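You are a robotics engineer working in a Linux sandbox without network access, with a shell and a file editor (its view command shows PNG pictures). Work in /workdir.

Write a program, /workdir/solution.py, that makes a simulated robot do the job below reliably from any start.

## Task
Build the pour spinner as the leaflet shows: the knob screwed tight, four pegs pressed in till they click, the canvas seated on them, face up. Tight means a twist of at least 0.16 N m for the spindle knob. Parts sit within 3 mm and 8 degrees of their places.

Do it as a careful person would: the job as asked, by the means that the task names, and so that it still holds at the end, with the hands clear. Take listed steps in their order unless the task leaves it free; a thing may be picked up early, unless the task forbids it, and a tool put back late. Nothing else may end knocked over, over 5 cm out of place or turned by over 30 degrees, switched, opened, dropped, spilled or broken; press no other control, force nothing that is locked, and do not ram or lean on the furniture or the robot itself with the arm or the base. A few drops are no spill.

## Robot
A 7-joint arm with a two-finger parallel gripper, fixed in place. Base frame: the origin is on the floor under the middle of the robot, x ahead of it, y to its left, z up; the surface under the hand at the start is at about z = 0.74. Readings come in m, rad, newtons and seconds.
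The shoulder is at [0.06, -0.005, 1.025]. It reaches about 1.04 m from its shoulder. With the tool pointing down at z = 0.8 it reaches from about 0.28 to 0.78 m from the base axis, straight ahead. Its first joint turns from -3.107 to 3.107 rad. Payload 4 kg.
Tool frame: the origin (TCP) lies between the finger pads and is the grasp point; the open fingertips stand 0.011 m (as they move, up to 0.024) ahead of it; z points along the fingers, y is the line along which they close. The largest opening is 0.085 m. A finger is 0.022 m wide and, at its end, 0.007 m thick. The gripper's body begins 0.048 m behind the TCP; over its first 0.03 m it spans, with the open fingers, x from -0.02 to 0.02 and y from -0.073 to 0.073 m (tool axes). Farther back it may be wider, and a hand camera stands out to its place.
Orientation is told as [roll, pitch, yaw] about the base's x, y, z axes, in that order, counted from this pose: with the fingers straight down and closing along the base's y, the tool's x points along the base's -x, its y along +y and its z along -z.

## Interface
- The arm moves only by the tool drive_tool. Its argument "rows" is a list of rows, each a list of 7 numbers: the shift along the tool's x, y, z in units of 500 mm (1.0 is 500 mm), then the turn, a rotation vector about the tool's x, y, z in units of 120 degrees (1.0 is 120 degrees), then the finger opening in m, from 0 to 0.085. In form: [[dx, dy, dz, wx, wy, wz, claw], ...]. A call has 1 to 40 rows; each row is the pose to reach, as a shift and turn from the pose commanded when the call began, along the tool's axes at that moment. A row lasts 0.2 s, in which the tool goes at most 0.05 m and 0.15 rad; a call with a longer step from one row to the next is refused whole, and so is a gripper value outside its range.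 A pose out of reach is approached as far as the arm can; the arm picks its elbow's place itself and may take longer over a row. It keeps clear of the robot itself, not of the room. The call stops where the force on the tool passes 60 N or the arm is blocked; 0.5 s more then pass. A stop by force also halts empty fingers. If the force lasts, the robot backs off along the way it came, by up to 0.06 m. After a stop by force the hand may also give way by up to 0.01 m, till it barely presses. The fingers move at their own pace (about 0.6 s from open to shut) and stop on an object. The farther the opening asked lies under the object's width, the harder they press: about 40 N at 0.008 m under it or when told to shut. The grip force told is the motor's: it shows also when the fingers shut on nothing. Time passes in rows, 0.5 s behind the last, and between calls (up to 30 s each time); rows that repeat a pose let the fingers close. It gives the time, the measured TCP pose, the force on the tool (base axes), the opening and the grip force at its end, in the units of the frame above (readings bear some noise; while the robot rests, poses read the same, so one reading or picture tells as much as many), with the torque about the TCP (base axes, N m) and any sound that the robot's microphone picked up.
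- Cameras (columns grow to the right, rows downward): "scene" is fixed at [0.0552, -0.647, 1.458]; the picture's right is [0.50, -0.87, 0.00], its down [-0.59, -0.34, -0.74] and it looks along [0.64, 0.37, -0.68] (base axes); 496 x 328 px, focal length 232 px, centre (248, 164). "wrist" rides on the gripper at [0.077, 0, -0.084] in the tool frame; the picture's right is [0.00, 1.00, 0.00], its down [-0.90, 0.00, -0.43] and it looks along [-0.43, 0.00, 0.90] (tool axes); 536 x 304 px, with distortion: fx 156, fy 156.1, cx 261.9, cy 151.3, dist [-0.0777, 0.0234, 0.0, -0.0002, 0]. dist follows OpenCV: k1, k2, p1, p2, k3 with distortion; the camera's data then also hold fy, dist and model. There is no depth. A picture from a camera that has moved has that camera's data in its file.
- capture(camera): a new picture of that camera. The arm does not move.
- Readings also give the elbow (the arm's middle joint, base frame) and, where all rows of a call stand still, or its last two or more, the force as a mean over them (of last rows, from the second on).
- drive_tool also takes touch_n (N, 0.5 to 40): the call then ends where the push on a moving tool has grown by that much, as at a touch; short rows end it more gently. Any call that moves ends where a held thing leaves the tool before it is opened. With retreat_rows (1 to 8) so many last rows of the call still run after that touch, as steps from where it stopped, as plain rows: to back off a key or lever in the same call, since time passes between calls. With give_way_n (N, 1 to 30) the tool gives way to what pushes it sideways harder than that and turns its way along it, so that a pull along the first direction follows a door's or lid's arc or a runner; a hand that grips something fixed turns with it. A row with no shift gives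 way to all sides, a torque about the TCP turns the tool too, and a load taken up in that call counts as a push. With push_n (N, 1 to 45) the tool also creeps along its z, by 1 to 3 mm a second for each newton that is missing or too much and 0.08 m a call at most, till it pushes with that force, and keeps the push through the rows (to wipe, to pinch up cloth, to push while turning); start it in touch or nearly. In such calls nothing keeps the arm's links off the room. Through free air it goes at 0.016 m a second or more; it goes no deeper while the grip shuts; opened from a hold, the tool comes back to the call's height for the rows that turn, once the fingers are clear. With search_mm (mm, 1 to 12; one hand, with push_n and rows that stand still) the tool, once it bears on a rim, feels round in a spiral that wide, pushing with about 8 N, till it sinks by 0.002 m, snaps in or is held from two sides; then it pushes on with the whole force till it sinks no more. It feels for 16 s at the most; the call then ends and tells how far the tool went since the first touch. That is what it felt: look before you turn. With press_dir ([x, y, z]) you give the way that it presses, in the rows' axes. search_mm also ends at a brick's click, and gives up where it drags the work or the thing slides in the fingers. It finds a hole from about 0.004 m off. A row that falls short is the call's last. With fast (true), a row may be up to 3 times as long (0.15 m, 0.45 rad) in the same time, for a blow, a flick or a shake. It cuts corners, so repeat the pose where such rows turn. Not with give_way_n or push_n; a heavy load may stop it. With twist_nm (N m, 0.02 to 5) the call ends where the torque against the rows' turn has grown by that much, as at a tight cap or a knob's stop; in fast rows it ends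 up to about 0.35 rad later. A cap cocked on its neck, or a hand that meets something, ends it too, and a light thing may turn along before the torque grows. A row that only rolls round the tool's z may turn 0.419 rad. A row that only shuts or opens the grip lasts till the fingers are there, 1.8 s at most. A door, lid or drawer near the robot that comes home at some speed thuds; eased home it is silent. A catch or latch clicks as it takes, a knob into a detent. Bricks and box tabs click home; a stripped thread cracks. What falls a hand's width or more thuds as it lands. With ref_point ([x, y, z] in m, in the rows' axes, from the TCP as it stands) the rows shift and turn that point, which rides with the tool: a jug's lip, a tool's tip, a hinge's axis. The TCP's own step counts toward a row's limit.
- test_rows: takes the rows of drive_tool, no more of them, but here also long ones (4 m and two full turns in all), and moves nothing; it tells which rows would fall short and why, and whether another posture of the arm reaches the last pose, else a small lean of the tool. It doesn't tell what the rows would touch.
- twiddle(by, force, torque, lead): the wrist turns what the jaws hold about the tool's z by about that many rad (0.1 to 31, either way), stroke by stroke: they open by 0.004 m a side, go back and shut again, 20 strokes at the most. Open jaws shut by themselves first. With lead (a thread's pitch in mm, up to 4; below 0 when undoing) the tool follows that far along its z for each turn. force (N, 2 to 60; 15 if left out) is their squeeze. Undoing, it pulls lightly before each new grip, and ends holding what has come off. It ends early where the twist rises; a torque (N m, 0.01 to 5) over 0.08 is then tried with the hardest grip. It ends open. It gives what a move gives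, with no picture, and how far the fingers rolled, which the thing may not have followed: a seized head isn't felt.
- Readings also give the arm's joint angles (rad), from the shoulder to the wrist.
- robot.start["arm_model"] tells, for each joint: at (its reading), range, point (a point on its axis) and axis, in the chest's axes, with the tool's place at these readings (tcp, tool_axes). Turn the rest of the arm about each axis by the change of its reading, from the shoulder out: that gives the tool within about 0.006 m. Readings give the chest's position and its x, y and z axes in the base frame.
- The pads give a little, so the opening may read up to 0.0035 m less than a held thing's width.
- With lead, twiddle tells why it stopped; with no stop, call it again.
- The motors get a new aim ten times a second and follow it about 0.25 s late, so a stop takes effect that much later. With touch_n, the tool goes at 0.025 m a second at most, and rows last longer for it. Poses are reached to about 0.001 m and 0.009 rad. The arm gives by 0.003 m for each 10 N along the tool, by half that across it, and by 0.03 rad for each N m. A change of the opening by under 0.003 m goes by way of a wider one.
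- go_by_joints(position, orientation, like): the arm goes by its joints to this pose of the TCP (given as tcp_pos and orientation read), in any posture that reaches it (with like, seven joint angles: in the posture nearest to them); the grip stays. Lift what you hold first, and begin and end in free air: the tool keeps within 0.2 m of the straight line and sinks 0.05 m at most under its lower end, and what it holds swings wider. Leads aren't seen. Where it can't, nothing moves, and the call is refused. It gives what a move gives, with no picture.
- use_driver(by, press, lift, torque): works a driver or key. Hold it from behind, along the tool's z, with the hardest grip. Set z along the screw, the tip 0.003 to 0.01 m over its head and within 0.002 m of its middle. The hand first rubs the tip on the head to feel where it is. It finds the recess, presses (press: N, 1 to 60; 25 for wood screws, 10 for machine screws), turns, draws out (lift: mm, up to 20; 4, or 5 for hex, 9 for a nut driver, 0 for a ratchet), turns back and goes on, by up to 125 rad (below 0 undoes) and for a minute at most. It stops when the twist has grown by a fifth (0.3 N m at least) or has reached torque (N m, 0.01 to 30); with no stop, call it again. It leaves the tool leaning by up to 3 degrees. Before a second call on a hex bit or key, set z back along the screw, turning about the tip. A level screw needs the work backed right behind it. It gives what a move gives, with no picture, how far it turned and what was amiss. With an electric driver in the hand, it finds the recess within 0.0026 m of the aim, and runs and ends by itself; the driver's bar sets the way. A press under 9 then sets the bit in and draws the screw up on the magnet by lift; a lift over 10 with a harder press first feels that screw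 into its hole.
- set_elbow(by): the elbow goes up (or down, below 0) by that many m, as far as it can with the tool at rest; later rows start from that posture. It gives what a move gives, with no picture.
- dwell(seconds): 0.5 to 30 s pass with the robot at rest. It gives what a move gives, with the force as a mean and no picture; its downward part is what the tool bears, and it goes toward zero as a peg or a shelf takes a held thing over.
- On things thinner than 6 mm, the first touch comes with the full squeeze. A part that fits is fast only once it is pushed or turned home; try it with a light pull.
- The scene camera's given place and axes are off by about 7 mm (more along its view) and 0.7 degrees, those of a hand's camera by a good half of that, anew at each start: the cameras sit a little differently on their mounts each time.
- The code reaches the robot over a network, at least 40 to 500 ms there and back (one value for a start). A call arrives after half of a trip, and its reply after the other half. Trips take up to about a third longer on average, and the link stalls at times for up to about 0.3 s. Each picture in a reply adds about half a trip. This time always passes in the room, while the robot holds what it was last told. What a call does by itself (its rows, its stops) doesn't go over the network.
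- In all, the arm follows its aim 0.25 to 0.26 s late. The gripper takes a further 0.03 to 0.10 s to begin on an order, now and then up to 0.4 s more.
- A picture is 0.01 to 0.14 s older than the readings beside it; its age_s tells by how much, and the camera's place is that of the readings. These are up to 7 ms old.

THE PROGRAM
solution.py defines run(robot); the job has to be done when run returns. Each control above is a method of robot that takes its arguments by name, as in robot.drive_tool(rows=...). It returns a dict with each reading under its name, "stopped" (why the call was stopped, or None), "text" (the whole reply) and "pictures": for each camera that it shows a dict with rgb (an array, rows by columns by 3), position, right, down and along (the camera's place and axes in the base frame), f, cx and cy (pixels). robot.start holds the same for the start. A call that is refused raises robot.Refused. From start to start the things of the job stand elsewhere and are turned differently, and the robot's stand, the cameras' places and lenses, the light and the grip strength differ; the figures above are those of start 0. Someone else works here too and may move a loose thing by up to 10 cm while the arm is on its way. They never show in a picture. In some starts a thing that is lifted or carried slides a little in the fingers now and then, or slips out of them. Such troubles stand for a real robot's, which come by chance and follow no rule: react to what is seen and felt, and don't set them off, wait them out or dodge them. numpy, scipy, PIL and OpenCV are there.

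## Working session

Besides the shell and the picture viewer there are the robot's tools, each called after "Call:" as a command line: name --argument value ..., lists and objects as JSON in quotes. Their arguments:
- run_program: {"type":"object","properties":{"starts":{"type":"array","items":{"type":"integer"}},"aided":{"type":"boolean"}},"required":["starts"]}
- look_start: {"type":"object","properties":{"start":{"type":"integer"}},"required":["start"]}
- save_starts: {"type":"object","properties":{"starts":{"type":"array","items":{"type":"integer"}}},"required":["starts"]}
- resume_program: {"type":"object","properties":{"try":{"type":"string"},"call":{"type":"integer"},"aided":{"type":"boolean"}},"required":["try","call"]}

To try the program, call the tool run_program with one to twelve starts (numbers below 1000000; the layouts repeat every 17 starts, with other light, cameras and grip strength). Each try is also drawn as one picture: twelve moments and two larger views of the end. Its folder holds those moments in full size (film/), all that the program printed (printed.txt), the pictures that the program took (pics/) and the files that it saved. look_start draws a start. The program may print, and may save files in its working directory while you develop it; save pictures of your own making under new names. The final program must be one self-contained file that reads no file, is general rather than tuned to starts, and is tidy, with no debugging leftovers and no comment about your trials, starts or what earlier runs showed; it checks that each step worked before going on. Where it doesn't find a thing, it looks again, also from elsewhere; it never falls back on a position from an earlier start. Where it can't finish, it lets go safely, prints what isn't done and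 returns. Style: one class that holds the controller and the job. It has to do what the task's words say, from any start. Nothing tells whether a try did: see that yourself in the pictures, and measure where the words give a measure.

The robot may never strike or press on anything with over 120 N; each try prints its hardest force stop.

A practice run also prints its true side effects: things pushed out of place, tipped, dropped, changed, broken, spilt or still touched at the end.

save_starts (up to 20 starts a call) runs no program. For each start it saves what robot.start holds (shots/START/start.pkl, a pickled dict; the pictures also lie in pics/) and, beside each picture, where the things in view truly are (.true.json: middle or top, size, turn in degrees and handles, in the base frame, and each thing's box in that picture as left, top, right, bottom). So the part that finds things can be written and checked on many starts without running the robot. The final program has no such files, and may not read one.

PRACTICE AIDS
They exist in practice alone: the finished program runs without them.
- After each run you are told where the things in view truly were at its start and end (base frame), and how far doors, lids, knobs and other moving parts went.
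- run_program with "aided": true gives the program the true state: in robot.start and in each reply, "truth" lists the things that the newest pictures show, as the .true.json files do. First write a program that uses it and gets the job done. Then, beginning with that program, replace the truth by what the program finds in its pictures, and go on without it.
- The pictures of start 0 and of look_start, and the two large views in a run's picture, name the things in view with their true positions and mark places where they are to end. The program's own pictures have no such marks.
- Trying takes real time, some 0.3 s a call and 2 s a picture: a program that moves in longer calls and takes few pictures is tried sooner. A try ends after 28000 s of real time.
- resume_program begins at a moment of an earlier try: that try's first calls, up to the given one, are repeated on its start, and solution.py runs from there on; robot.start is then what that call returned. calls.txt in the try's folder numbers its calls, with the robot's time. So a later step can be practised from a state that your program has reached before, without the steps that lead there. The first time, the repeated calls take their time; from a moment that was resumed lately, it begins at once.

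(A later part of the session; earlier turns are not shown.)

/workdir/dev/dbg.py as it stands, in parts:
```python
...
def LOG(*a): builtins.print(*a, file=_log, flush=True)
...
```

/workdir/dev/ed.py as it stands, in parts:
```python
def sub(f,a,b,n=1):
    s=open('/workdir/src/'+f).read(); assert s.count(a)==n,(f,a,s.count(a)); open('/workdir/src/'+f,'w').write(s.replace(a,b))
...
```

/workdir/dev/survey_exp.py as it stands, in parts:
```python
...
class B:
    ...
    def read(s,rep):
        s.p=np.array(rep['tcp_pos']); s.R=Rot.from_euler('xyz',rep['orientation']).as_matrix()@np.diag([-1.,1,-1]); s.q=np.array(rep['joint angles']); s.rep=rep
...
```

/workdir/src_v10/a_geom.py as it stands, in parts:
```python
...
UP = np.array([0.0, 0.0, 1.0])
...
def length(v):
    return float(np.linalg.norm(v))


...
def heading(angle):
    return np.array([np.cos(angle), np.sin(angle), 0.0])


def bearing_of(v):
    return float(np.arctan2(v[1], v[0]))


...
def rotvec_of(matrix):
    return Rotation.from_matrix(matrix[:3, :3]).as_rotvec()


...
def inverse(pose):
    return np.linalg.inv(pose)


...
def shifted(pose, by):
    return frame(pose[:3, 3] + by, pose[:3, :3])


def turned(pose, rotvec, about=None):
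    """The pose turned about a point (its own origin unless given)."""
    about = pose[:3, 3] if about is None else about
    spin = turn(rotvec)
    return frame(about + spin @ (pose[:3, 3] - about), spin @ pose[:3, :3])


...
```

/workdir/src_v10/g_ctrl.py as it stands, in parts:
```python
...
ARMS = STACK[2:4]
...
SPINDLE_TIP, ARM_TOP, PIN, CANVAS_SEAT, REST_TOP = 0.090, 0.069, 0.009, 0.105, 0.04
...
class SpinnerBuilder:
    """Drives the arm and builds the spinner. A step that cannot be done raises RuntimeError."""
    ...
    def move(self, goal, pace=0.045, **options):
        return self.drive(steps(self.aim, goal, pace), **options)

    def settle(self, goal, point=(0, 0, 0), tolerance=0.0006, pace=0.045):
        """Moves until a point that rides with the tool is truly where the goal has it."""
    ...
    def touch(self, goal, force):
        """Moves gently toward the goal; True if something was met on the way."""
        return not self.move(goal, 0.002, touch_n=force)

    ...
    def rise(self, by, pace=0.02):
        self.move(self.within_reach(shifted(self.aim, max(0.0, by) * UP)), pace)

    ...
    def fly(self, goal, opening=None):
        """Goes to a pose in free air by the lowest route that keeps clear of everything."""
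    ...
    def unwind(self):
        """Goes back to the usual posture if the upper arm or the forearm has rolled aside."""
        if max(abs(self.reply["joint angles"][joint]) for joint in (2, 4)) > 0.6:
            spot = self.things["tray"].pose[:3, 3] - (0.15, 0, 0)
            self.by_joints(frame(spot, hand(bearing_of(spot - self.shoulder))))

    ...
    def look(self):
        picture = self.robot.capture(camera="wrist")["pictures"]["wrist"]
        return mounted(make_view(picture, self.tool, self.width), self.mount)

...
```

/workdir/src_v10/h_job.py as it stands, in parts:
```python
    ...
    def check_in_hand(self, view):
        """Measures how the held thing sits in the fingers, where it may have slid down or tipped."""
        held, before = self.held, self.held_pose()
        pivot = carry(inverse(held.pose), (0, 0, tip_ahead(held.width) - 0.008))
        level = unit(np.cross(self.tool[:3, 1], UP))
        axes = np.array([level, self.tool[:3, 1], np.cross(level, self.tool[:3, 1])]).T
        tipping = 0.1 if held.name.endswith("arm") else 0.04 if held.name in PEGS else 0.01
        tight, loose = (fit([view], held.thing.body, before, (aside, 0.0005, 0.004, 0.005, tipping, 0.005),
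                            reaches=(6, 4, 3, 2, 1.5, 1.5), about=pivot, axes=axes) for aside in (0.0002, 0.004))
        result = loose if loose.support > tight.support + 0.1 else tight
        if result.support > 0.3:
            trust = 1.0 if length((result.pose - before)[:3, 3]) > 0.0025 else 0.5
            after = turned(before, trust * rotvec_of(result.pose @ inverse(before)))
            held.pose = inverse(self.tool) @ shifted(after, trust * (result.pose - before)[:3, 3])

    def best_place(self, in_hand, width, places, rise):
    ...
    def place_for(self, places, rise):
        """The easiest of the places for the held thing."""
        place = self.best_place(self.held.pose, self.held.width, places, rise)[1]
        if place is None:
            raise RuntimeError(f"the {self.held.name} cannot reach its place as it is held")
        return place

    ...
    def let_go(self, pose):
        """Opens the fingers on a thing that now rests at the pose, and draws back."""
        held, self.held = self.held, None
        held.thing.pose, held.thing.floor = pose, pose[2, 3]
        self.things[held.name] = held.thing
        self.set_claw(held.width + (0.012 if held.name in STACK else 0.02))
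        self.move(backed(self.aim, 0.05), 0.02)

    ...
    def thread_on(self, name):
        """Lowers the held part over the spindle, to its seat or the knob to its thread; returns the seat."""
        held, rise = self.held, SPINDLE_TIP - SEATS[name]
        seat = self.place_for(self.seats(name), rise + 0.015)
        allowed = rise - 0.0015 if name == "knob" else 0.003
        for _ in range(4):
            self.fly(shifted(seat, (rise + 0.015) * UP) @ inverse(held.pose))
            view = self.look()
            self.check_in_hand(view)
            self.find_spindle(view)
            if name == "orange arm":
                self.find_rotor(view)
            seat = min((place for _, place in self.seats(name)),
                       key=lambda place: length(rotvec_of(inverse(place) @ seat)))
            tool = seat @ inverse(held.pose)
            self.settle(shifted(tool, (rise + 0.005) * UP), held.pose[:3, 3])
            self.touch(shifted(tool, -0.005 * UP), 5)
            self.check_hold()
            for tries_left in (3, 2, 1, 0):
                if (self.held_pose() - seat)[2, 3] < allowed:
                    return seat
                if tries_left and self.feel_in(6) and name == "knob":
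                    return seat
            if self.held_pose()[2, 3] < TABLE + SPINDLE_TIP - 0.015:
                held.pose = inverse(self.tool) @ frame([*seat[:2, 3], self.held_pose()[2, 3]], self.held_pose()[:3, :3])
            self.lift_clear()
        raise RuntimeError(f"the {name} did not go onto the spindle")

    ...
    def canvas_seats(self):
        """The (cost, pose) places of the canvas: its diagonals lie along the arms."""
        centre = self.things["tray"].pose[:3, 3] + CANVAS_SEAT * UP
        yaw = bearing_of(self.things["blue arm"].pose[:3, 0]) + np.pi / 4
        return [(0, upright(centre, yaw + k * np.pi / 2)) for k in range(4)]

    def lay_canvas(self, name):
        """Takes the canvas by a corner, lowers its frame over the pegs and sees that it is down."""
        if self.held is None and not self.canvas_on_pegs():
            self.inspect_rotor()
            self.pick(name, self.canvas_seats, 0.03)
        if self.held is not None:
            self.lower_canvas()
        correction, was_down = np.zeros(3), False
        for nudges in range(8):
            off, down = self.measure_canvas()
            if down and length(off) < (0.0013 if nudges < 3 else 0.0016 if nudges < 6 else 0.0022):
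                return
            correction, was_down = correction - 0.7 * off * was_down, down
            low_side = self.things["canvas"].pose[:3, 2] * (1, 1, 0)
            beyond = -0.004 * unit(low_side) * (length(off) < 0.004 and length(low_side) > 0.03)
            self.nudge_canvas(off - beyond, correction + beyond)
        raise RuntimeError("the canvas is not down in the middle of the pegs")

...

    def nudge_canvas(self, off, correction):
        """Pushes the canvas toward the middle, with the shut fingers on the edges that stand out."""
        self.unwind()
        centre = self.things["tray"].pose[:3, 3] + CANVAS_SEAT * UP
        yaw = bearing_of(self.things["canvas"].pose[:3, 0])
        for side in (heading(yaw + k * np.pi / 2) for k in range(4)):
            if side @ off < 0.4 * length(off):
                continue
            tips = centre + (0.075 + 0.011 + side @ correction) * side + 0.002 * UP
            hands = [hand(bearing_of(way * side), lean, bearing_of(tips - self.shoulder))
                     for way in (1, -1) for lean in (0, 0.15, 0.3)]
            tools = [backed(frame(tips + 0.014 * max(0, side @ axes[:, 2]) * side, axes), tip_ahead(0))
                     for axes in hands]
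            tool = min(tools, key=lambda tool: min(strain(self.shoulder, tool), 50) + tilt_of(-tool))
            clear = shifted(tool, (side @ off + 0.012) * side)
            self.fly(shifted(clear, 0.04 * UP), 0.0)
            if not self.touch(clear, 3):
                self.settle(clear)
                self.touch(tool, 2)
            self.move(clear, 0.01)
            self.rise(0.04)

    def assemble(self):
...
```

```bash
cd /workdir; cat > /tmp/e1.py <<'EOF'
exec(open('/workdir/dev/ed.py').read())
sub('h_job.py','''            trust = 1.0 if length((result.pose - before)[:3, 3]) > 0.0025 else 0.5
            after = turned(before, trust * rotvec_of(result.pose @ inverse(before)))
            held.pose = inverse(self.tool) @ shifted(after, trust * (result.pose - before)[:3, 3])
''','''            slide = (result.pose - before)[:3, 3]
            slide[2] = min(slide[2], 0.001)
            trust = 1.0 if length(slide) > 0.0025 else 0.5
            after = turned(before, trust * rotvec_of(result.pose @ inverse(before)))
            held.pose = inverse(self.tool) @ shifted(after, trust * slide)
''')
sub('h_job.py','''allowed = rise - 0.0015 if name == "knob" else 0.003''','''allowed = rise - 0.0015 if name == "knob" else 0.003 if name in ARMS else 0.005''')
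sub('h_job.py','''        correction, was_down = np.zeros(3), False
''','''        correction, slid = np.zeros(3), False
''')
sub('h_job.py','''            correction, was_down = correction - 0.7 * off * was_down, down
''','''            correction -= 0.6 * off * slid
''')
sub('h_job.py','''            self.nudge_canvas(off - beyond, correction + beyond)
''','''            slid = self.nudge_canvas(off - beyond, correction + beyond, min(2 + nudges, 4)) and down
''')
sub('h_job.py','''    def nudge_canvas(self, off, correction):
        """Pushes the canvas toward the middle, with the shut fingers on the edges that stand out."""
        self.unwind()
        centre = self.things["tray"].pose[:3, 3] + CANVAS_SEAT * UP
        yaw = bearing_of(self.things["canvas"].pose[:3, 0])
''','''    def nudge_canvas(self, off, correction, force):
        """Pushes the canvas toward the middle by the edges that stand out; False if it resisted."""
        self.unwind()
        centre = self.things["tray"].pose[:3, 3] + CANVAS_SEAT * UP
        yaw, resisted = bearing_of(self.things["canvas"].pose[:3, 0]), False
''')
sub('h_job.py','''            if not self.touch(clear, 3):
                self.settle(clear)
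                self.touch(tool, 2)
            self.move(clear, 0.01)
            self.rise(0.04)
''','''            if self.touch(clear, 3):
                resisted = True
            else:
                self.settle(clear)
                resisted |= self.touch(tool, force)
            self.move(clear, 0.01)
            self.rise(0.04)
        return not resisted
''')
EOF
python /tmp/e1.py; cat src/b_shapes.py | sed -n 1,175p
```

```text
# ---------------------------------------------------------------- shapes
# A shape is a set of turned walls (z0, z1, r0, r1, bore) and blocks (low corner, high corner)
# with the edges that a camera sees on it. Its origin is the middle of its underside.

def shape(walls=(), blocks=(), rings=(), lines=(), pitch=0.002):
    points, tangents = [], []
    for radius, z, *middle in rings:
        angles = np.linspace(0, 2 * np.pi, max(16, int(2 * np.pi * radius / pitch)), endpoint=False)
        spokes = np.c_[np.cos(angles), np.sin(angles), 0 * angles]
        points.append(radius * spokes + [*(middle or (0, 0)), z])
        tangents.append(np.cross(UP, spokes))
    for a, b in np.array(lines, float):
        count = max(2, int(length(b - a) / pitch))
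        points.append(a + np.outer((np.arange(count) + 0.5) / count, b - a))
        tangents.append(np.tile(unit(b - a), (count, 1)))
    points = np.vstack(points)
    size = max([np.abs(points).max()] + [wall[1] for wall in walls])
    return Record(walls=walls, blocks=np.array(blocks, float), pitch=pitch, size=size, points=points,
                  tangents=np.vstack(tangents), middle=points[:, 2].max() / 2 * UP)


def corners(low, high):
    return np.array([[x, y, z] for x in (low[0], high[0]) for y in (low[1], high[1])
                     for z in (low[2], high[2])])


def ring_of(radius, z):
    return np.array([radius * heading(a) + z * UP for a in np.arange(12) * np.pi / 6])


def block_lines(low, high):
    ends = corners(low, high)
    return [(ends[i], ends[i | bit]) for i in range(8) for bit in (1, 2, 4) if not i & bit]


def slab(x, y, z, rings=(), pitch=0.004):
    block = (-x / 2, -y / 2, 0), (x / 2, y / 2, z)
    return shape(blocks=[block], lines=block_lines(*block), rings=rings, pitch=pitch)


def puck(radius, height, marks=()):
    return shape(walls=[(0, height, radius, radius, 0)], pitch=0.0015,
                 rings=[(radius, 0), (radius, height)] + [(mark, height) for mark in marks])


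def spinner_arm(notch_up):
    """An arm with its three holes; the notch in its middle shows only if it faces up."""
    half, side, height, notch = 0.088, 0.011, 0.014, 0.0114
    rings = [(0.00415, height, way * PEG_RADIUS, 0) for way in (-1, 1)]
    if not notch_up:
        return slab(2 * half, 2 * side, height, rings + [(0.0053, height)], 0.003)
    ends = [((-half, -side, 0), (-notch, side, height)), ((notch, -side, 0), (half, side, height))]
    middle = (-half, -side, 0), (half, side, height / 2)
    return shape(blocks=ends + [middle], lines=block_lines(*ends[0]) + block_lines(*ends[1]),
                 rings=rings + [(0.0053, height / 2)], pitch=0.003)


def crossed_arms():
    half, side, height = 0.088, 0.011, 0.014
    bars = [((-half, -side, 0), (half, side, height)), ((-side, -half, 0), (side, half, height))]
    return shape(blocks=bars, lines=block_lines(*bars[0]) + block_lines(*bars[1]), pitch=0.002,
                 rings=[(0.00415, height, *(PEG_RADIUS * heading(k * np.pi / 2))[:2]) for k in range(4)])


def peg_rack():
    bar, foot = ((-0.1, -0.016, 0), (0.1, 0.016, 0.016)), ((-0.1, -0.022, 0), (0.1, 0.022, 0.005))
    return shape(blocks=[bar, foot], lines=block_lines(*bar), pitch=0.004,
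                 rings=[(0.004, 0.016, x, 0) for x in (-0.075, -0.025, 0.025, 0.075)])


PEG_RADIUS, FLANGE = 0.0725, 0.045
TRAY_RADIUS, TRAY_FLOOR, TRAY_RIM = 0.13, 0.011, 0.032
LEAFLET_LEAN = 0.56
SHAPES = {
    "bearing": puck(0.0172, 0.011, (0.014, 0.0093, 0.005)),
    "hub": puck(0.0258, 0.014, (0.005,)),
    "blue arm": spinner_arm(True),
    "orange arm": spinner_arm(False),
    "rotor": crossed_arms(),
    "collar": puck(0.0125, 0.010, (0.005,)),
    "knob": shape(walls=[(0, 0.005, 0.009, 0.009, 0), (0.005, 0.0135, 0.016, 0.016, 0),
                         (0.0135, 0.0175, 0.012, 0.012, 0)],
                  rings=[(0.016, 0.005), (0.016, 0.0135), (0.012, 0.0175)], pitch=0.0015),
    "peg": shape(walls=[(0, 0.009, 0.0038, 0.0038, 0), (0.009, 0.036, 0.008, 0.008, 0),
                        (0.036, 0.045, 0.008, 0.012, 0), (0.045, 0.055, 0.0048, 0.0036, 0)],
                 rings=[(0.0038, 0), (0.008, 0.009), (0.012, 0.045), (0.0048, 0.045), (0.0032, 0.055)],
                 pitch=0.0015),
    "canvas": slab(0.15, 0.15, 0.016),
    "rack": peg_rack(),
    "rest": slab(0.17, 0.06, 0.04),
    "leaflet": slab(0.313, 0.42, 0.004, pitch=0.008),
    "bottle": shape(walls=[(0, 0.12, 0.025, 0.025, 0), (0.12, 0.16, 0.02, 0.008, 0)],
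                    rings=[(0.025, 0)], pitch=0.005),
    "tray": shape(walls=[(0, TRAY_RIM, TRAY_RADIUS, TRAY_RADIUS, 0.1265),
                         (0, 0.002, TRAY_RADIUS, TRAY_RADIUS, 0),
                         (0, 0.018, 0.0215, 0.0215, 0), (0.018, 0.029, 0.0215, 0.011, 0),
                         (0.029, 0.09, 0.005, 0.0045, 0)],
                  rings=[(TRAY_RADIUS, TRAY_RIM), (0.1265, TRAY_RIM), (0.0215, 0.018)], pitch=0.004),
}


def distance_to(body, points):
    """Signed distance from points (in the shape's frame) to the shape."""
    nearest = np.full(points.shape[:-1], np.inf)
    radius, z = np.hypot(points[..., 0], points[..., 1]), points[..., 2]
    for z0, z1, r0, r1, bore in body.walls:
        across = radius - np.interp(z, (z0, z1), (r0, r1))
        across = np.maximum(across, bore - radius) if bore else across
        along = np.maximum(z0 - z, z - z1)
        outside = np.hypot(np.maximum(across, 0), np.maximum(along, 0))
        nearest = np.minimum(nearest, outside + np.minimum(np.maximum(across, along), 0))
    for low, high in body.blocks:
        over = np.maximum(low - points, points - high)
        outside = np.linalg.norm(np.maximum(over, 0), axis=-1)
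        nearest = np.minimum(nearest, outside + np.minimum(over.max(-1), 0))
    return nearest


def diameter(body):
    return 2 * max(wall[2] for wall in body.walls)


def middle_of(thing):
    return carry(thing.pose, thing.body.middle)


def overturned(body, pose):
    return turned(pose, np.pi * pose[:3, 0], carry(pose, body.middle))


def pieces_of(body, pose):
    """The shape's convex pieces at a pose, each given by its corners."""
    walls = [np.r_[ring_of(r0, z0), ring_of(r1, z1)] for z0, z1, r0, r1, _ in body.walls]
    return [carry(pose, piece) for piece in walls + [corners(*block) for block in body.blocks]]


def outline(body, pose, eye, others=()):
    """Edge points and their directions (base frame) that are in sight from `eye`."""
    local_eye = carry(inverse(pose), eye)
    points, tangents = [body.points], [body.tangents]
    away, side = np.hypot(*local_eye[:2]), bearing_of(local_eye)
    for z0, z1, r0, r1, _ in body.walls:
        grazing = (r0 + (local_eye[2] - z0) * (r1 - r0) / (z1 - z0)) / max(away, 1e-6)
        if abs(grazing) < 0.95:
            count = max(1, int((z1 - z0) / body.pitch))
            for way in (-1, 1):
                spoke = heading(side + way * np.arccos(grazing))
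                a, b = r0 * spoke + z0 * UP, r1 * spoke + z1 * UP
                points.append(a + np.outer((np.arange(count) + 0.5) / count, b - a))
                tangents.append(np.tile(unit(b - a), (count, 1)))
    points, tangents = carry(pose, np.vstack(points)), np.vstack(tangents) @ pose[:3, :3].T
    sight = points[:, None] + unit(eye - points)[:, None] * np.geomspace(0.001, 0.09, 18)[:, None]
    seen = distance_to(body, carry(inverse(pose), sight)).min(1) > -0.0002
    for other, place in others:
        seen &= distance_to(other, carry(inverse(place), sight)).min(1) > -0.0002
    return points[seen], tangents[seen]


def hand_pieces(width):
    """Convex pieces of the fingers (tool frame), each given by its corners."""
    tip, gap, pieces = tip_ahead(width), width / 2, []
    for way in (-1, 1):
        pad = corners((-0.011, gap, tip - 0.038), (0.011, gap + 0.0075, tip))
        neck = corners((-0.008, gap + 0.004, tip - 0.038), (0.008, gap + 0.014, tip - 0.02))
        heel = corners((-0.0135, gap + 0.004, tip - 0.064), (0.0135, gap + 0.029, tip - 0.046))
        link = corners((-0.02, gap + 0.001, tip - 0.052), (0.02, gap + 0.014, tip - 0.041))
        root = corners((-0.02, 0.006, -0.085), (0.02, 0.02, -0.075))
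        knuckle = corners((-0.0135, 0.045, -0.095), (0.0135, 0.071, -0.078))
        pieces += [piece * (1, way, 1) for piece in
                   (pad, np.r_[neck, heel], np.r_[link, root], np.r_[heel, knuckle])]
    return pieces
```

```bash
cd /workdir; ls -lt dev | head -40; cat dev/stress.py | head -60; ls /tmp/*.py
```

```text
total 91620
-rw-r--r-- 1 agent agent     1120 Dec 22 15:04 h_far2.py
-rw-r--r-- 1 agent agent     1311 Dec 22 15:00 h_far.py
-rw-r--r-- 1 agent agent     1343 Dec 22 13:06 t_lean.py
-rw-r--r-- 1 agent agent     3607 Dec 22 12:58 lib.py
-rw-r--r-- 1 agent agent  4454342 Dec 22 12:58 pegs3.pkl
-rw-r--r-- 1 agent agent 29696338 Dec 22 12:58 pegs2.pkl
-rw-r--r-- 1 agent agent 29697109 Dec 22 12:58 pegs1.pkl
-rw-r--r-- 1 agent agent 29697372 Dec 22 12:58 pegs0.pkl
-rw-r--r-- 1 agent agent     1125 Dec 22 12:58 mkpegs.py
-rw-r--r-- 1 agent agent     1648 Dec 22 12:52 pegdrops2.py
-rw-r--r-- 1 agent agent     1442 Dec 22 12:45 pegdrops.py
-rw-r--r-- 1 agent agent     1484 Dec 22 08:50 t_canvas.py
-rw-r--r-- 1 agent agent     6192 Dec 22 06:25 dbg.py
-rw-r--r-- 1 agent agent      898 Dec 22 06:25 stress.py
-rw-r--r-- 1 agent agent     1869 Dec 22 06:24 t_fallen.py
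-rw-r--r-- 1 agent agent     1870 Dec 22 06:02 t_tumble2.py
-rw-r--r-- 1 agent agent      481 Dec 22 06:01 t_flip.py
-rw-r--r-- 1 agent agent     2050 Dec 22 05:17 t_tumble.py
-rw-r--r-- 1 agent agent     1028 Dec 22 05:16 t_seed.py
-rw-r--r-- 1 agent agent      827 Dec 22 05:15 mkdata.py
-rw-r--r-- 1 agent agent      738 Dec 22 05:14 elb3.py
-rw-r--r-- 1 agent agent      876 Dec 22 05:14 elb2.py
-rw-r--r-- 1 agent agent     2331 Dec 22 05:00 drops.py
-rw-r--r-- 1 agent agent      984 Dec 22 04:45 elb.py
-rw-r--r-- 1 agent agent     1648 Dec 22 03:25 mc4.py
-rw-r--r-- 1 agent agent      291 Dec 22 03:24 ed.py
-rw-r--r-- 1 agent agent     1314 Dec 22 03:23 t_feat2.py
-rw-r--r-- 1 agent agent     1373 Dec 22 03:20 t_feat.py
-rw-r--r-- 1 agent agent     1755 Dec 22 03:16 t_mask.py
-rw-r--r-- 1 agent agent     1024 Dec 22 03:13 t_lie.py
-rw-r--r-- 1 agent agent     1483 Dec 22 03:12 t_hub.py
-rw-r--r-- 1 agent agent     1284 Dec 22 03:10 early2.py
-rw-r--r-- 1 agent agent     1305 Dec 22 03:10 early.py
-rwxr-xr-x 1 agent agent      230 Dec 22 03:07 S
-rw-r--r-- 1 agent agent     1599 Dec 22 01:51 mc3.py
-rw-r--r-- 1 agent agent     1612 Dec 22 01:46 mc2.py
-rw-r--r-- 1 agent agent     2491 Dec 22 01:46 mc.py
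-rw-r--r-- 1 agent agent     1216 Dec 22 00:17 layouts.py
-rw-r--r-- 1 agent agent    50737 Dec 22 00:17 layouts.pkl

_pick = SpinnerBuilder.pick; _dropped = set()
def pick(s, name, places, rise):
    _pick(s, name, places, rise)
    if name in DROP and name not in _dropped:
        _dropped.add(name); rng = np.random.default_rng(int(abs(s.tool[0, 3]) * 1e6) % 99991)
        seat = s.place_for(places(), rise); over = shifted(seat, rise * UP) @ inverse(s.held.pose)
        if name in PEGS: goal = shifted(over, rng.uniform(0.02, 0.06) * unit((s.aim - over)[:3, 3] * (1, 1, 0)))
        else: goal = between(shifted(s.aim, (over[2, 3] - s.aim[2, 3]) * UP), over, rng.uniform(0.4, 0.95))
        s.fly(goal); LOG('DROP', name, s.held_pose()[:3, 3] - s.things['tray'].pose[:3, 3])
        s.set_claw(s.held.width + (0.05 if name == 'canvas' else 0.004))
        if name == 'canvas': s.move(s.within_reach(backed(s.aim, 0.06)))
        s.drive([s.aim] * 2); s.set_claw(0); s.check_hold()
SpinnerBuilder.pick = pick
/tmp/a.py
/tmp/all.py
/tmp/c1.py
/tmp/c2.py
/tmp/c3.py
/tmp/e.py
/tmp/e1.py
/tmp/e2.py
/tmp/e3.py
/tmp/e4.py
/tmp/e5.py
/tmp/e6.py
/tmp/edit.py
/tmp/go.py
/tmp/ih.py
/tmp/ih2.py
/tmp/j1.py
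/tmp/m.py
/tmp/mk.py
/tmp/p1.py
/tmp/sol_029.py
/tmp/st.py
/tmp/t.py
/tmp/t1.py
/tmp/t2.py
/tmp/t3.py
/tmp/t4.py
/tmp/t5.py
/tmp/t6.py
/tmp/t7.py
/tmp/tail.py
/tmp/v1.py
/tmp/v2.py
/tmp/v3.py
/tmp/v4.py
```

```bash
cd /workdir; df -h /workdir | tail -1; cat > /tmp/tail.py <<'EOF'

def lower_canvas(s):
    in_hand = s.held.pose
    rng = np.random.default_rng(int(abs(s.tool[0, 3]) * 1e6) % 99991)
    s.look()
    seat = s.place_for(s.canvas_seats(), 0.03)
    s.fly(shifted(seat, 0.03 * UP) @ inverse(in_hand))
    s.look()
    offset = rng.uniform(0.006, 0.010) * heading(rng.uniform(0, 6.28)); LOG('OFFSET', offset)
    tool = shifted(seat, offset) @ inverse(in_hand)
    s.settle(shifted(tool, 0.014 * UP), in_hand[:3, 3], 0.0008)
    s.look()
    s.touch(tool, 2.5)
    s.let_go(seat)
SpinnerBuilder.lower_canvas = lower_canvas
EOF
dev/mk /tmp/tail.py
```

```text
/dev/vda        252G  5.3G   76G   7% /
2135 solution.py
```

Call:
run_program --starts '[220,222,224,225,226,232,233,235,237,241,250,221]' --aided true

```text
start 220: the program ran to its end; ended at 700 s after 272 calls; force stops 0; side effects: none; picture: runs/042_start220/film.png
truly, at the start (base frame, m): ball bearing middle [0.689, 0.08, 0.745], turned 143.0 degrees; hub disc middle [0.769, -0.018, 0.747], turned 65.0 degrees; brass collar middle [0.547, 0.107, 0.745], turned 163.0 degrees; blue spinner arm middle [0.406, 0.018, 0.747], turned -144.0 degrees; orange spinner arm middle [0.79, 0.272, 0.747], turned 174.0 degrees; square canvas middle [0.716, -0.541, 0.788], turned -107.0 degrees; canvas peg middle [0.429, -0.427, 0.767], turned -124.0 degrees; canvas peg middle [0.394, -0.295, 0.767], turned -152.0 degrees; canvas peg middle [0.503, -0.167, 0.767], turned 156.0 degrees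; canvas peg middle [0.485, -0.281, 0.767], turned -166.0 degrees; spindle knob middle [0.553, 0.022, 0.749], turned -95.0 degrees; peg rack middle [0.656, -0.41, 0.748], turned -90.0 degrees; spinner base middle [0.671, -0.22, 0.785], turned -90.0 degrees
truly, at the end (base frame, m): blue spinner arm middle [0.671, -0.22, 0.802], turned 91.0 degrees; orange spinner arm middle [0.671, -0.22, 0.802], turned -177.0 degrees; square canvas middle [0.671, -0.22, 0.854], turned -133.0 degrees; spinner base middle [0.671, -0.22, 0.785], turned -90.0 degrees; peg rack middle [0.656, -0.41, 0.748], turned -90.0 degrees; pour spinner leaflet middle [0.932, -0.202, 0.873], turned -87.0 degrees; canvas rest middle [0.716, -0.541, 0.76], turned -107.0 degrees
The pour spinner is built.

start 222: the program ran to its end; ended at 1146 s after 532 calls; force stops 0; side effects: none; picture: runs/042_start222/film.png
truly, at the start (base frame, m): ball bearing middle [0.474, -0.147, 0.745], turned -57.0 degrees; hub disc middle [0.348, -0.086, 0.747], turned 93.0 degrees; brass collar middle [0.657, -0.133, 0.745], turned -20.0 degrees; blue spinner arm middle [0.611, -0.191, 0.747], turned -1.0 degrees; orange spinner arm middle [0.641, -0.011, 0.747], turned 80.0 degrees; square canvas middle [0.672, -0.743, 0.788], turned -97.0 degrees; canvas peg middle [0.393, -0.524, 0.767], turned 2.0 degrees; canvas peg middle [0.696, -0.623, 0.767], turned -118.0 degrees; canvas peg middle [0.338, -0.574, 0.767], turned -3.0 degrees; canvas peg middle [0.362, -0.431, 0.767], turned -117.0 degrees; spindle knob middle [0.717, -0.037, 0.749], turned 9.0 degrees; spinner base middle [0.621, -0.37, 0.785], turned -90.0 degrees
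truly, at the end (base frame, m): blue spinner arm middle [0.621, -0.37, 0.802], turned -92.0 degrees; orange spinner arm middle [0.621, -0.37, 0.802], turned -2.0 degrees; square canvas middle [0.622, -0.37, 0.853], turned -138.0 degrees; spinner base middle [0.621, -0.37, 0.785], turned -90.0 degrees; pour spinner leaflet middle [0.869, -0.402, 0.873], turned -90.0 degrees; peg rack middle [0.606, -0.56, 0.748], turned -90.0 degrees
the bearing slipped out of the fingers; trying again
the hub slipped out of the fingers; trying again
the peg 4 did not go into its hole; trying again
The pour spinner is built.

start 224: the program ran to its end; ended at 648 s after 289 calls; force stops 0; side effects: none; picture: runs/042_start224/film.png
truly, at the start (base frame, m): ball bearing middle [0.738, 0.089, 0.745], turned -31.0 degrees; hub disc middle [0.659, 0.054, 0.747], turned -111.0 degrees; brass collar middle [0.497, -0.188, 0.745], turned 148.0 degrees; blue spinner arm middle [0.511, -0.061, 0.747], turned -47.0 degrees; orange spinner arm middle [0.68, -0.151, 0.747], turned -150.0 degrees; square canvas middle [0.693, -0.736, 0.788], turned -88.0 degrees; canvas peg middle [0.443, -0.493, 0.767], turned -70.0 degrees; canvas peg middle [0.432, -0.444, 0.767], turned 71.0 degrees; canvas peg middle [0.419, -0.569, 0.767], turned 69.0 degrees; canvas peg middle [0.721, -0.62, 0.767], turned 159.0 degrees; spindle knob middle [0.662, -0.054, 0.749], turned -112.0 degrees
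truly, at the end (base frame, m): blue spinner arm middle [0.621, -0.37, 0.802], turned -90.0 degrees; orange spinner arm middle [0.621, -0.37, 0.802], turned 180.0 degrees; square canvas middle [0.622, -0.371, 0.853], turned -135.0 degrees; spinner base middle [0.621, -0.37, 0.785], turned -90.0 degrees; peg rack middle [0.606, -0.56, 0.748], turned -90.0 degrees; pour spinner leaflet middle [0.893, -0.33, 0.873], turned -91.0 degrees
The pour spinner is built.

start 225: the program ran to its end; ended at 758 s after 312 calls; force stops 0; side effects: none; picture: runs/042_start225/film.png
truly, at the start (base frame, m): ball bearing middle [0.84, 0.095, 0.745], turned -86.0 degrees; hub disc middle [0.653, -0.128, 0.747], turned -88.0 degrees; brass collar middle [0.575, 0.015, 0.745], turned -152.0 degrees; blue spinner arm middle [0.612, -0.048, 0.747], turned 169.0 degrees; orange spinner arm middle [0.426, -0.119, 0.747], turned 63.0 degrees; square canvas middle [0.636, -0.603, 0.788], turned -94.0 degrees; canvas peg middle [0.421, -0.517, 0.767], turned 179.0 degrees; canvas peg middle [0.398, -0.288, 0.767], turned -52.0 degrees; canvas peg middle [0.365, -0.414, 0.767], turned -97.0 degrees; canvas peg middle [0.598, -0.483, 0.767], turned -55.0 degrees; spindle knob middle [0.744, 0.07, 0.749], turned 11.0 degrees; spinner base middle [0.621, -0.32, 0.785], turned -90.0 degrees
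truly, at the end (base frame, m): blue spinner arm middle [0.621, -0.32, 0.802], turned 91.0 degrees; orange spinner arm middle [0.621, -0.32, 0.802], turned 1.0 degrees; square canvas middle [0.621, -0.32, 0.854], turned -134.0 degrees; spinner base middle [0.621, -0.32, 0.785], turned -90.0 degrees; pour spinner leaflet middle [0.873, -0.26, 0.873], turned -87.0 degrees; peg rack middle [0.606, -0.51, 0.748], turned -90.0 degrees; canvas rest middle [0.636, -0.603, 0.76], turned -94.0 degrees
the bearing slipped out of the fingers; trying again
the hub slipped out of the fingers; trying again
the orange arm slipped out of the fingers; trying again
The pour spinner is built.

start 226: the program ran to its end; ended at 661 s after 317 calls; force stops 0; side effects: none; picture: runs/042_start226/film.png
truly, at the start (base frame, m): ball bearing middle [0.593, 0.428, 0.745], turned 144.0 degrees; hub disc middle [0.685, 0.263, 0.747], turned -155.0 degrees; brass collar middle [0.367, 0.07, 0.745], turned 21.0 degrees; blue spinner arm middle [0.62, 0.119, 0.747], turned -7.0 degrees; orange spinner arm middle [0.5, 0.288, 0.747], turned 14.0 degrees; square canvas middle [0.743, -0.432, 0.788], turned -76.0 degrees; canvas peg middle [0.649, -0.251, 0.75], turned 151.0 degrees; canvas peg middle [0.55, -0.372, 0.767], turned -34.0 degrees; canvas peg middle [0.761, -0.242, 0.767], turned -59.0 degrees; canvas peg middle [0.425, -0.102, 0.767], turned -39.0 degrees; spindle knob middle [0.425, 0.128, 0.749], turned -161.0 degrees; spinner base middle [0.621, -0.07, 0.785], turned -90.0 degrees
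truly, at the end (base frame, m): blue spinner arm middle [0.621, -0.07, 0.802], turned -91.0 degrees; orange spinner arm middle [0.621, -0.07, 0.802], turned 0.0 degrees; square canvas middle [0.62, -0.07, 0.854], turned -135.0 degrees; spinner base middle [0.621, -0.07, 0.785], turned -90.0 degrees; pour spinner leaflet middle [0.895, -0.06, 0.873], turned -91.0 degrees; peg rack middle [0.6, -0.3, 0.748], turned -86.0 degrees
The pour spinner is built.

start 232: the program ran to its end; ended at 877 s after 378 calls; force stops 0; side effects: none; picture: runs/042_start232/film.png
truly, at the start (base frame, m): ball bearing middle [0.492, -0.127, 0.745], turned -37.0 degrees; hub disc middle [0.616, -0.041, 0.747], turned -166.0 degrees; brass collar middle [0.487, -0.012, 0.745], turned 155.0 degrees; blue spinner arm middle [0.653, -0.176, 0.747], turned 25.0 degrees; orange spinner arm middle [0.533, 0.074, 0.747], turned 149.0 degrees; square canvas middle [0.601, -0.71, 0.788], turned -119.0 degrees; canvas peg middle [0.339, -0.487, 0.767], turned -76.0 degrees; canvas peg middle [0.405, -0.452, 0.767], turned -2.0 degrees; canvas peg middle [0.418, -0.306, 0.767], turned -122.0 degrees; canvas peg middle [0.738, -0.603, 0.767], turned -153.0 degrees; spindle knob middle [0.381, -0.249, 0.749], turned 63.0 degrees; spinner base middle [0.621, -0.37, 0.785], turned -90.0 degrees
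truly, at the end (base frame, m): blue spinner arm middle [0.621, -0.37, 0.802], turned -86.0 degrees; orange spinner arm middle [0.621, -0.37, 0.802], turned -177.0 degrees; square canvas middle [0.619, -0.37, 0.853], turned -132.0 degrees; spinner base middle [0.621, -0.37, 0.785], turned -90.0 degrees; peg rack middle [0.606, -0.56, 0.748], turned -90.0 degrees; pour spinner leaflet middle [0.89, -0.37, 0.873], turned -90.0 degrees
the bearing slipped out of the fingers; trying again
the orange arm slipped out of the fingers; trying again
The pour spinner is built.

start 233: the program ran to its end; ended at 1186 s after 567 calls; force stops 0; side effects: none; picture: runs/042_start233/film.png
truly, at the start (base frame, m): ball bearing middle [0.756, -0.001, 0.745], turned 88.0 degrees; hub disc middle [0.715, -0.087, 0.747], turned -143.0 degrees; brass collar middle [0.6, -0.135, 0.745], turned 56.0 degrees; blue spinner arm middle [0.428, -0.157, 0.747], turned 71.0 degrees; orange spinner arm middle [0.602, 0.016, 0.747], turned -116.0 degrees; square canvas middle [0.781, -0.654, 0.788], turned -100.0 degrees; canvas peg middle [0.485, -0.355, 0.767], turned 164.0 degrees; canvas peg middle [0.463, -0.289, 0.767], turned -70.0 degrees; canvas peg middle [0.433, -0.484, 0.767], turned 26.0 degrees; canvas peg middle [0.722, -0.538, 0.774], turned -92.0 degrees; spindle knob middle [0.672, 0.188, 0.749], turned -172.0 degrees; spout ring middle [0.622, 0.513, 0.753], turned -65.0 degrees
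truly, at the end (base frame, m): blue spinner arm middle [0.672, -0.32, 0.802], turned 84.0 degrees; orange spinner arm middle [0.672, -0.32, 0.802], turned 172.0 degrees; square canvas middle [0.571, -0.078, 0.748], turned -147.0 degrees; canvas peg middle [0.601, -0.31, 0.828], turned -77.0 degrees; canvas peg middle [0.743, -0.329, 0.828], turned 71.0 degrees; canvas peg middle [0.664, -0.391, 0.828], turned -35.0 degrees; spinner base middle [0.671, -0.319, 0.785], turned -90.0 degrees; pour spinner leaflet middle [0.939, -0.296, 0.873], turned -89.0 degrees; peg rack middle [0.647, -0.536, 0.748], turned -92.0 degrees
the peg 3 slipped out of the fingers; trying again
the peg 3 slipped out of the fingers; trying again
the canvas is not to be seen on the pegs; trying again
the arm could not get to its next place; trying again
the arm could not get to its next place; trying again
the arm could not get to its next place; trying again
Stopped: the arm could not get to its next place
Not fitted: canvas

start 235: the program ran to its end; ended at 1815 s after 930 calls; force stops 0; side effects: none; picture: runs/042_start235/film.png
truly, at the start (base frame, m): ball bearing middle [0.717, -0.108, 0.745], turned -166.0 degrees; hub disc middle [0.616, 0.045, 0.747], turned 96.0 degrees; brass collar middle [0.723, -0.021, 0.745], turned -58.0 degrees; blue spinner arm middle [0.449, 0.089, 0.747], turned 40.0 degrees; orange spinner arm middle [0.565, -0.05, 0.747], turned -25.0 degrees; square canvas middle [0.608, -0.697, 0.788], turned -116.0 degrees; canvas peg middle [0.454, -0.384, 0.767], turned 139.0 degrees; canvas peg middle [0.696, -0.547, 0.75], turned 170.0 degrees; canvas peg middle [0.485, -0.561, 0.767], turned -150.0 degrees; canvas peg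 middle [0.818, -0.57, 0.767], turned -133.0 degrees; spindle knob middle [0.635, -0.149, 0.749], turned -69.0 degrees
truly, at the end (base frame, m): square canvas middle [0.619, -0.323, 0.857], turned -142.0 degrees; spinner base middle [0.621, -0.32, 0.785], turned -90.0 degrees; pour spinner leaflet middle [0.879, -0.313, 0.873], turned -94.0 degrees; peg rack middle [0.611, -0.501, 0.748], turned -88.0 degrees; canvas rest middle [0.608, -0.697, 0.76], turned -116.0 degrees; pink squeeze bottle middle [0.916, -0.68, 0.819], turned -90.0 degrees
the blue arm slipped out of the fingers; trying again
the canvas is not down in the middle of the pegs; trying again
the canvas is not down in the middle of the pegs; trying again
the canvas is not down in the middle of the pegs; trying again
the canvas is not down in the middle of the pegs; trying again
Stopped: the canvas is not down in the middle of the pegs
Not fitted: canvas

start 237: the program ran to its end; ended at 800 s after 347 calls; force stops 0; side effects: none; picture: runs/042_start237/film.png
truly, at the start (base frame, m): ball bearing middle [0.689, 0.08, 0.745], turned 143.0 degrees; hub disc middle [0.769, -0.018, 0.747], turned 65.0 degrees; brass collar middle [0.547, 0.107, 0.745], turned 163.0 degrees; blue spinner arm middle [0.406, 0.018, 0.747], turned -144.0 degrees; orange spinner arm middle [0.79, 0.272, 0.747], turned 174.0 degrees; square canvas middle [0.716, -0.541, 0.788], turned -107.0 degrees; canvas peg middle [0.429, -0.427, 0.767], turned -124.0 degrees; canvas peg middle [0.393, -0.295, 0.767], turned -152.0 degrees; canvas peg middle [0.503, -0.167, 0.767], turned 156.0 degrees; canvas peg middle [0.485, -0.281, 0.767], turned -166.0 degrees; spindle knob middle [0.553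, 0.022, 0.749], turned -95.0 degrees
truly, at the end (base frame, m): blue spinner arm middle [0.671, -0.22, 0.802], turned 49.0 degrees; orange spinner arm middle [0.671, -0.22, 0.802], turned 137.0 degrees; square canvas middle [0.671, -0.22, 0.854], turned 3.0 degrees; spinner base middle [0.671, -0.22, 0.785], turned -90.0 degrees; peg rack middle [0.656, -0.41, 0.748], turned -90.0 degrees; pour spinner leaflet middle [0.932, -0.203, 0.873], turned -87.0 degrees; canvas rest middle [0.716, -0.541, 0.76], turned -107.0 degrees
the bearing slipped out of the fingers; trying again
the collar slipped out of the fingers; trying again
the peg 3 slipped out of the fingers; trying again
The pour spinner is built.

start 241: the program ran to its end; ended at 604 s after 265 calls; force stops 0; side effects: none; picture: runs/042_start241/film.png
truly, at the start (base frame, m): ball bearing middle [0.738, 0.089, 0.745], turned -31.0 degrees; hub disc middle [0.659, 0.054, 0.747], turned -111.0 degrees; brass collar middle [0.497, -0.188, 0.745], turned 148.0 degrees; blue spinner arm middle [0.511, -0.061, 0.747], turned -47.0 degrees; orange spinner arm middle [0.68, -0.151, 0.747], turned -150.0 degrees; square canvas middle [0.693, -0.736, 0.788], turned -88.0 degrees; canvas peg middle [0.443, -0.493, 0.767], turned -70.0 degrees; canvas peg middle [0.432, -0.444, 0.767], turned 71.0 degrees; canvas peg middle [0.419, -0.569, 0.767], turned 69.0 degrees; canvas peg middle [0.721, -0.62, 0.767], turned 159.0 degrees; spindle knob middle [0.662, -0.054, 0.749], turned -112.0 degrees; spout ring middle [0.572, 0.463, 0.753], turned -65.0 degrees
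truly, at the end (base frame, m): blue spinner arm middle [0.621, -0.37, 0.802], turned -94.0 degrees; orange spinner arm middle [0.621, -0.37, 0.802], turned 175.0 degrees; square canvas middle [0.621, -0.37, 0.853], turned -140.0 degrees; spinner base middle [0.621, -0.37, 0.785], turned -90.0 degrees; peg rack middle [0.606, -0.56, 0.748], turned -90.0 degrees; pour spinner leaflet middle [0.893, -0.33, 0.873], turned -91.0 degrees
The pour spinner is built.

start 250: the program ran to its end; ended at 1240 s after 529 calls; force stops 0; side effects: none; picture: runs/042_start250/film.png
truly, at the start (base frame, m): ball bearing middle [0.756, -0.001, 0.745], turned 88.0 degrees; hub disc middle [0.715, -0.087, 0.747], turned -143.0 degrees; brass collar middle [0.6, -0.135, 0.745], turned 56.0 degrees; blue spinner arm middle [0.428, -0.157, 0.747], turned 71.0 degrees; orange spinner arm middle [0.602, 0.016, 0.747], turned -116.0 degrees; square canvas middle [0.781, -0.654, 0.788], turned -100.0 degrees; canvas peg middle [0.485, -0.355, 0.767], turned 164.0 degrees; canvas peg middle [0.463, -0.289, 0.767], turned -70.0 degrees; canvas peg middle [0.433, -0.484, 0.767], turned 26.0 degrees; canvas peg middle [0.722, -0.538, 0.774], turned -92.0 degrees; spindle knob middle [0.672, 0.188, 0.749], turned -172.0 degrees; spinner base middle [0.671, -0.32, 0.785], turned -90.0 degrees; peg rack middle [0.647, -0.536, 0.748], turned -92.0 degrees
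truly, at the end (base frame, m): blue spinner arm middle [0.671, -0.32, 0.802], turned 57.0 degrees; orange spinner arm middle [0.671, -0.32, 0.802], turned 147.0 degrees; square canvas middle [0.671, -0.321, 0.853], turned -78.0 degrees; spinner base middle [0.671, -0.32, 0.785], turned -90.0 degrees; pour spinner leaflet middle [0.939, -0.296, 0.873], turned -89.0 degrees; peg rack middle [0.648, -0.536, 0.748], turned -92.0 degrees
the peg 4 slipped out of the fingers; trying again
the canvas is not down in the middle of the pegs; trying again
The pour spinner is built.

start 221: the program ran to its end; ended at 2920 s after 1258 calls; force stops 1, the hardest at 63 N; side effects: none; picture: runs/042_start221/film.png
truly, at the start (base frame, m): ball bearing middle [0.501, 0.108, 0.745], turned -154.0 degrees; hub disc middle [0.684, -0.111, 0.747], turned -69.0 degrees; brass collar middle [0.331, -0.234, 0.745], turned 91.0 degrees; blue spinner arm middle [0.771, 0.033, 0.747], turned -102.0 degrees; orange spinner arm middle [0.519, -0.042, 0.747], turned 103.0 degrees; square canvas middle [0.719, -0.624, 0.788], turned -89.0 degrees; canvas peg middle [0.486, -0.575, 0.767], turned -162.0 degrees; canvas peg middle [0.371, -0.54, 0.75], turned 111.0 degrees; canvas peg middle [0.388, -0.355, 0.767], turned 135.0 degrees; canvas peg middle [0.451, -0.349, 0.767], turned -141.0 degrees; spindle knob middle [0.654, 0.019, 0.749], turned 99.0 degrees; spinner base middle [0.621, -0.32, 0.785], turned -90.0 degrees; peg rack middle [0.475, -0.498, 0.748], turned -91.0 degrees
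truly, at the end (base frame, m): hub disc middle [0.458, -0.105, 0.788], turned -77.0 degrees; brass collar middle [0.458, -0.105, 0.814], turned 111.0 degrees; blue spinner arm middle [0.458, -0.105, 0.802], turned 86.0 degrees; orange spinner arm middle [0.458, -0.105, 0.802], turned 176.0 degrees; square canvas middle [0.719, -0.624, 0.788], turned -89.0 degrees; canvas peg middle [0.527, -0.116, 0.76], turned -47.0 degrees; canvas peg middle [0.62, -0.06, 0.767], turned 165.0 degrees; canvas peg middle [0.386, -0.1, 0.828], turned 160.0 degrees; canvas peg middle [0.462, -0.034, 0.827], turned -125.0 degrees; spindle knob middle [0.458, -0.105, 0.828], turned 128.0 degrees; peg rack middle [0.475, -0.498, 0.748], turned -91.0 degrees; canvas rest middle [0.719, -0.624, 0.76], turned -89.0 degrees
the peg 3 slipped out of the fingers; trying again
the peg 3 is nowhere to be seen; trying again
the arms are not to be seen on the spindle; trying again
the arms are not to be seen on the spindle; trying again
the peg 3 is nowhere to be seen; trying again
the arms are not to be seen on the spindle; trying again
the peg 3 is nowhere to be seen; trying again
the arms are not to be seen on the spindle; trying again
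Stopped: the peg 3 could not be taken up
Not fitted: peg 3, peg 4, canvas
```

```bash
cd /workdir; grep -n "PRINT\|== " runs/042_start221/log.txt | cut -c1-120 | head -60
```

```text
51:== stack bearing #22
87:== stack hub #45
119:== stack blue arm #64
154:== stack orange arm #86
187:== stack collar #105
221:== stack knob #127
258:== press_peg peg 1 #149
290:== press_peg peg 2 #169
322:== press_peg peg 3 #189
346:== inspect_rotor  #204
352:PRINT the peg 3 slipped out of the fingers; trying again
353:== press_peg peg 3 #207
354:== search peg 3 #207
414:== put_down  #245
430:== search peg 3 #253
474:== search peg 3 #283
508:== make_room peg 3 #305
509:== drag  #305
520:== search peg 3 #314
564:== search peg 3 #344
605:== make_room peg 3 #372
606:== drag  #372
618:== search peg 3 #381
665:== make_room peg 3 #409
666:== drag  #409
676:== search peg 3 #416
723:== make_room peg 3 #444
724:== drag  #444
735:== search peg 3 #452
782:== make_room peg 3 #480
783:== drag  #480
793:== search peg 3 #487
840:== make_room peg 3 #515
841:== drag  #515
853:== search peg 3 #524
899:PRINT the peg 3 is nowhere to be seen; trying again
900:== by_joints  #552
903:== press_peg peg 4 #554
919:== put_down  #565
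948:== inspect_rotor  #581
961:PRINT the arms are not to be seen on the spindle; trying again
962:== put_down  #587
972:== press_peg peg 4 #592
994:== inspect_rotor  #605
1007:PRINT the arms are not to be seen on the spindle; trying again
1008:== put_down  #611
1018:== press_peg peg 3 #616
1019:== search peg 3 #616
1026:== by_joints  #620
1070:PRINT the peg 3 is nowhere to be seen; trying again
1071:== press_peg peg 4 #648
1094:== inspect_rotor  #662
1107:PRINT the arms are not to be seen on the spindle; trying again
1108:== put_down  #668
1118:== press_peg peg 3 #673
1119:== search peg 3 #673
1165:PRINT the peg 3 is nowhere to be seen; trying again
1166:== press_peg peg 4 #701
1187:== inspect_rotor  #713
1200:PRINT the arms are not to be seen on the spindle; trying again
```

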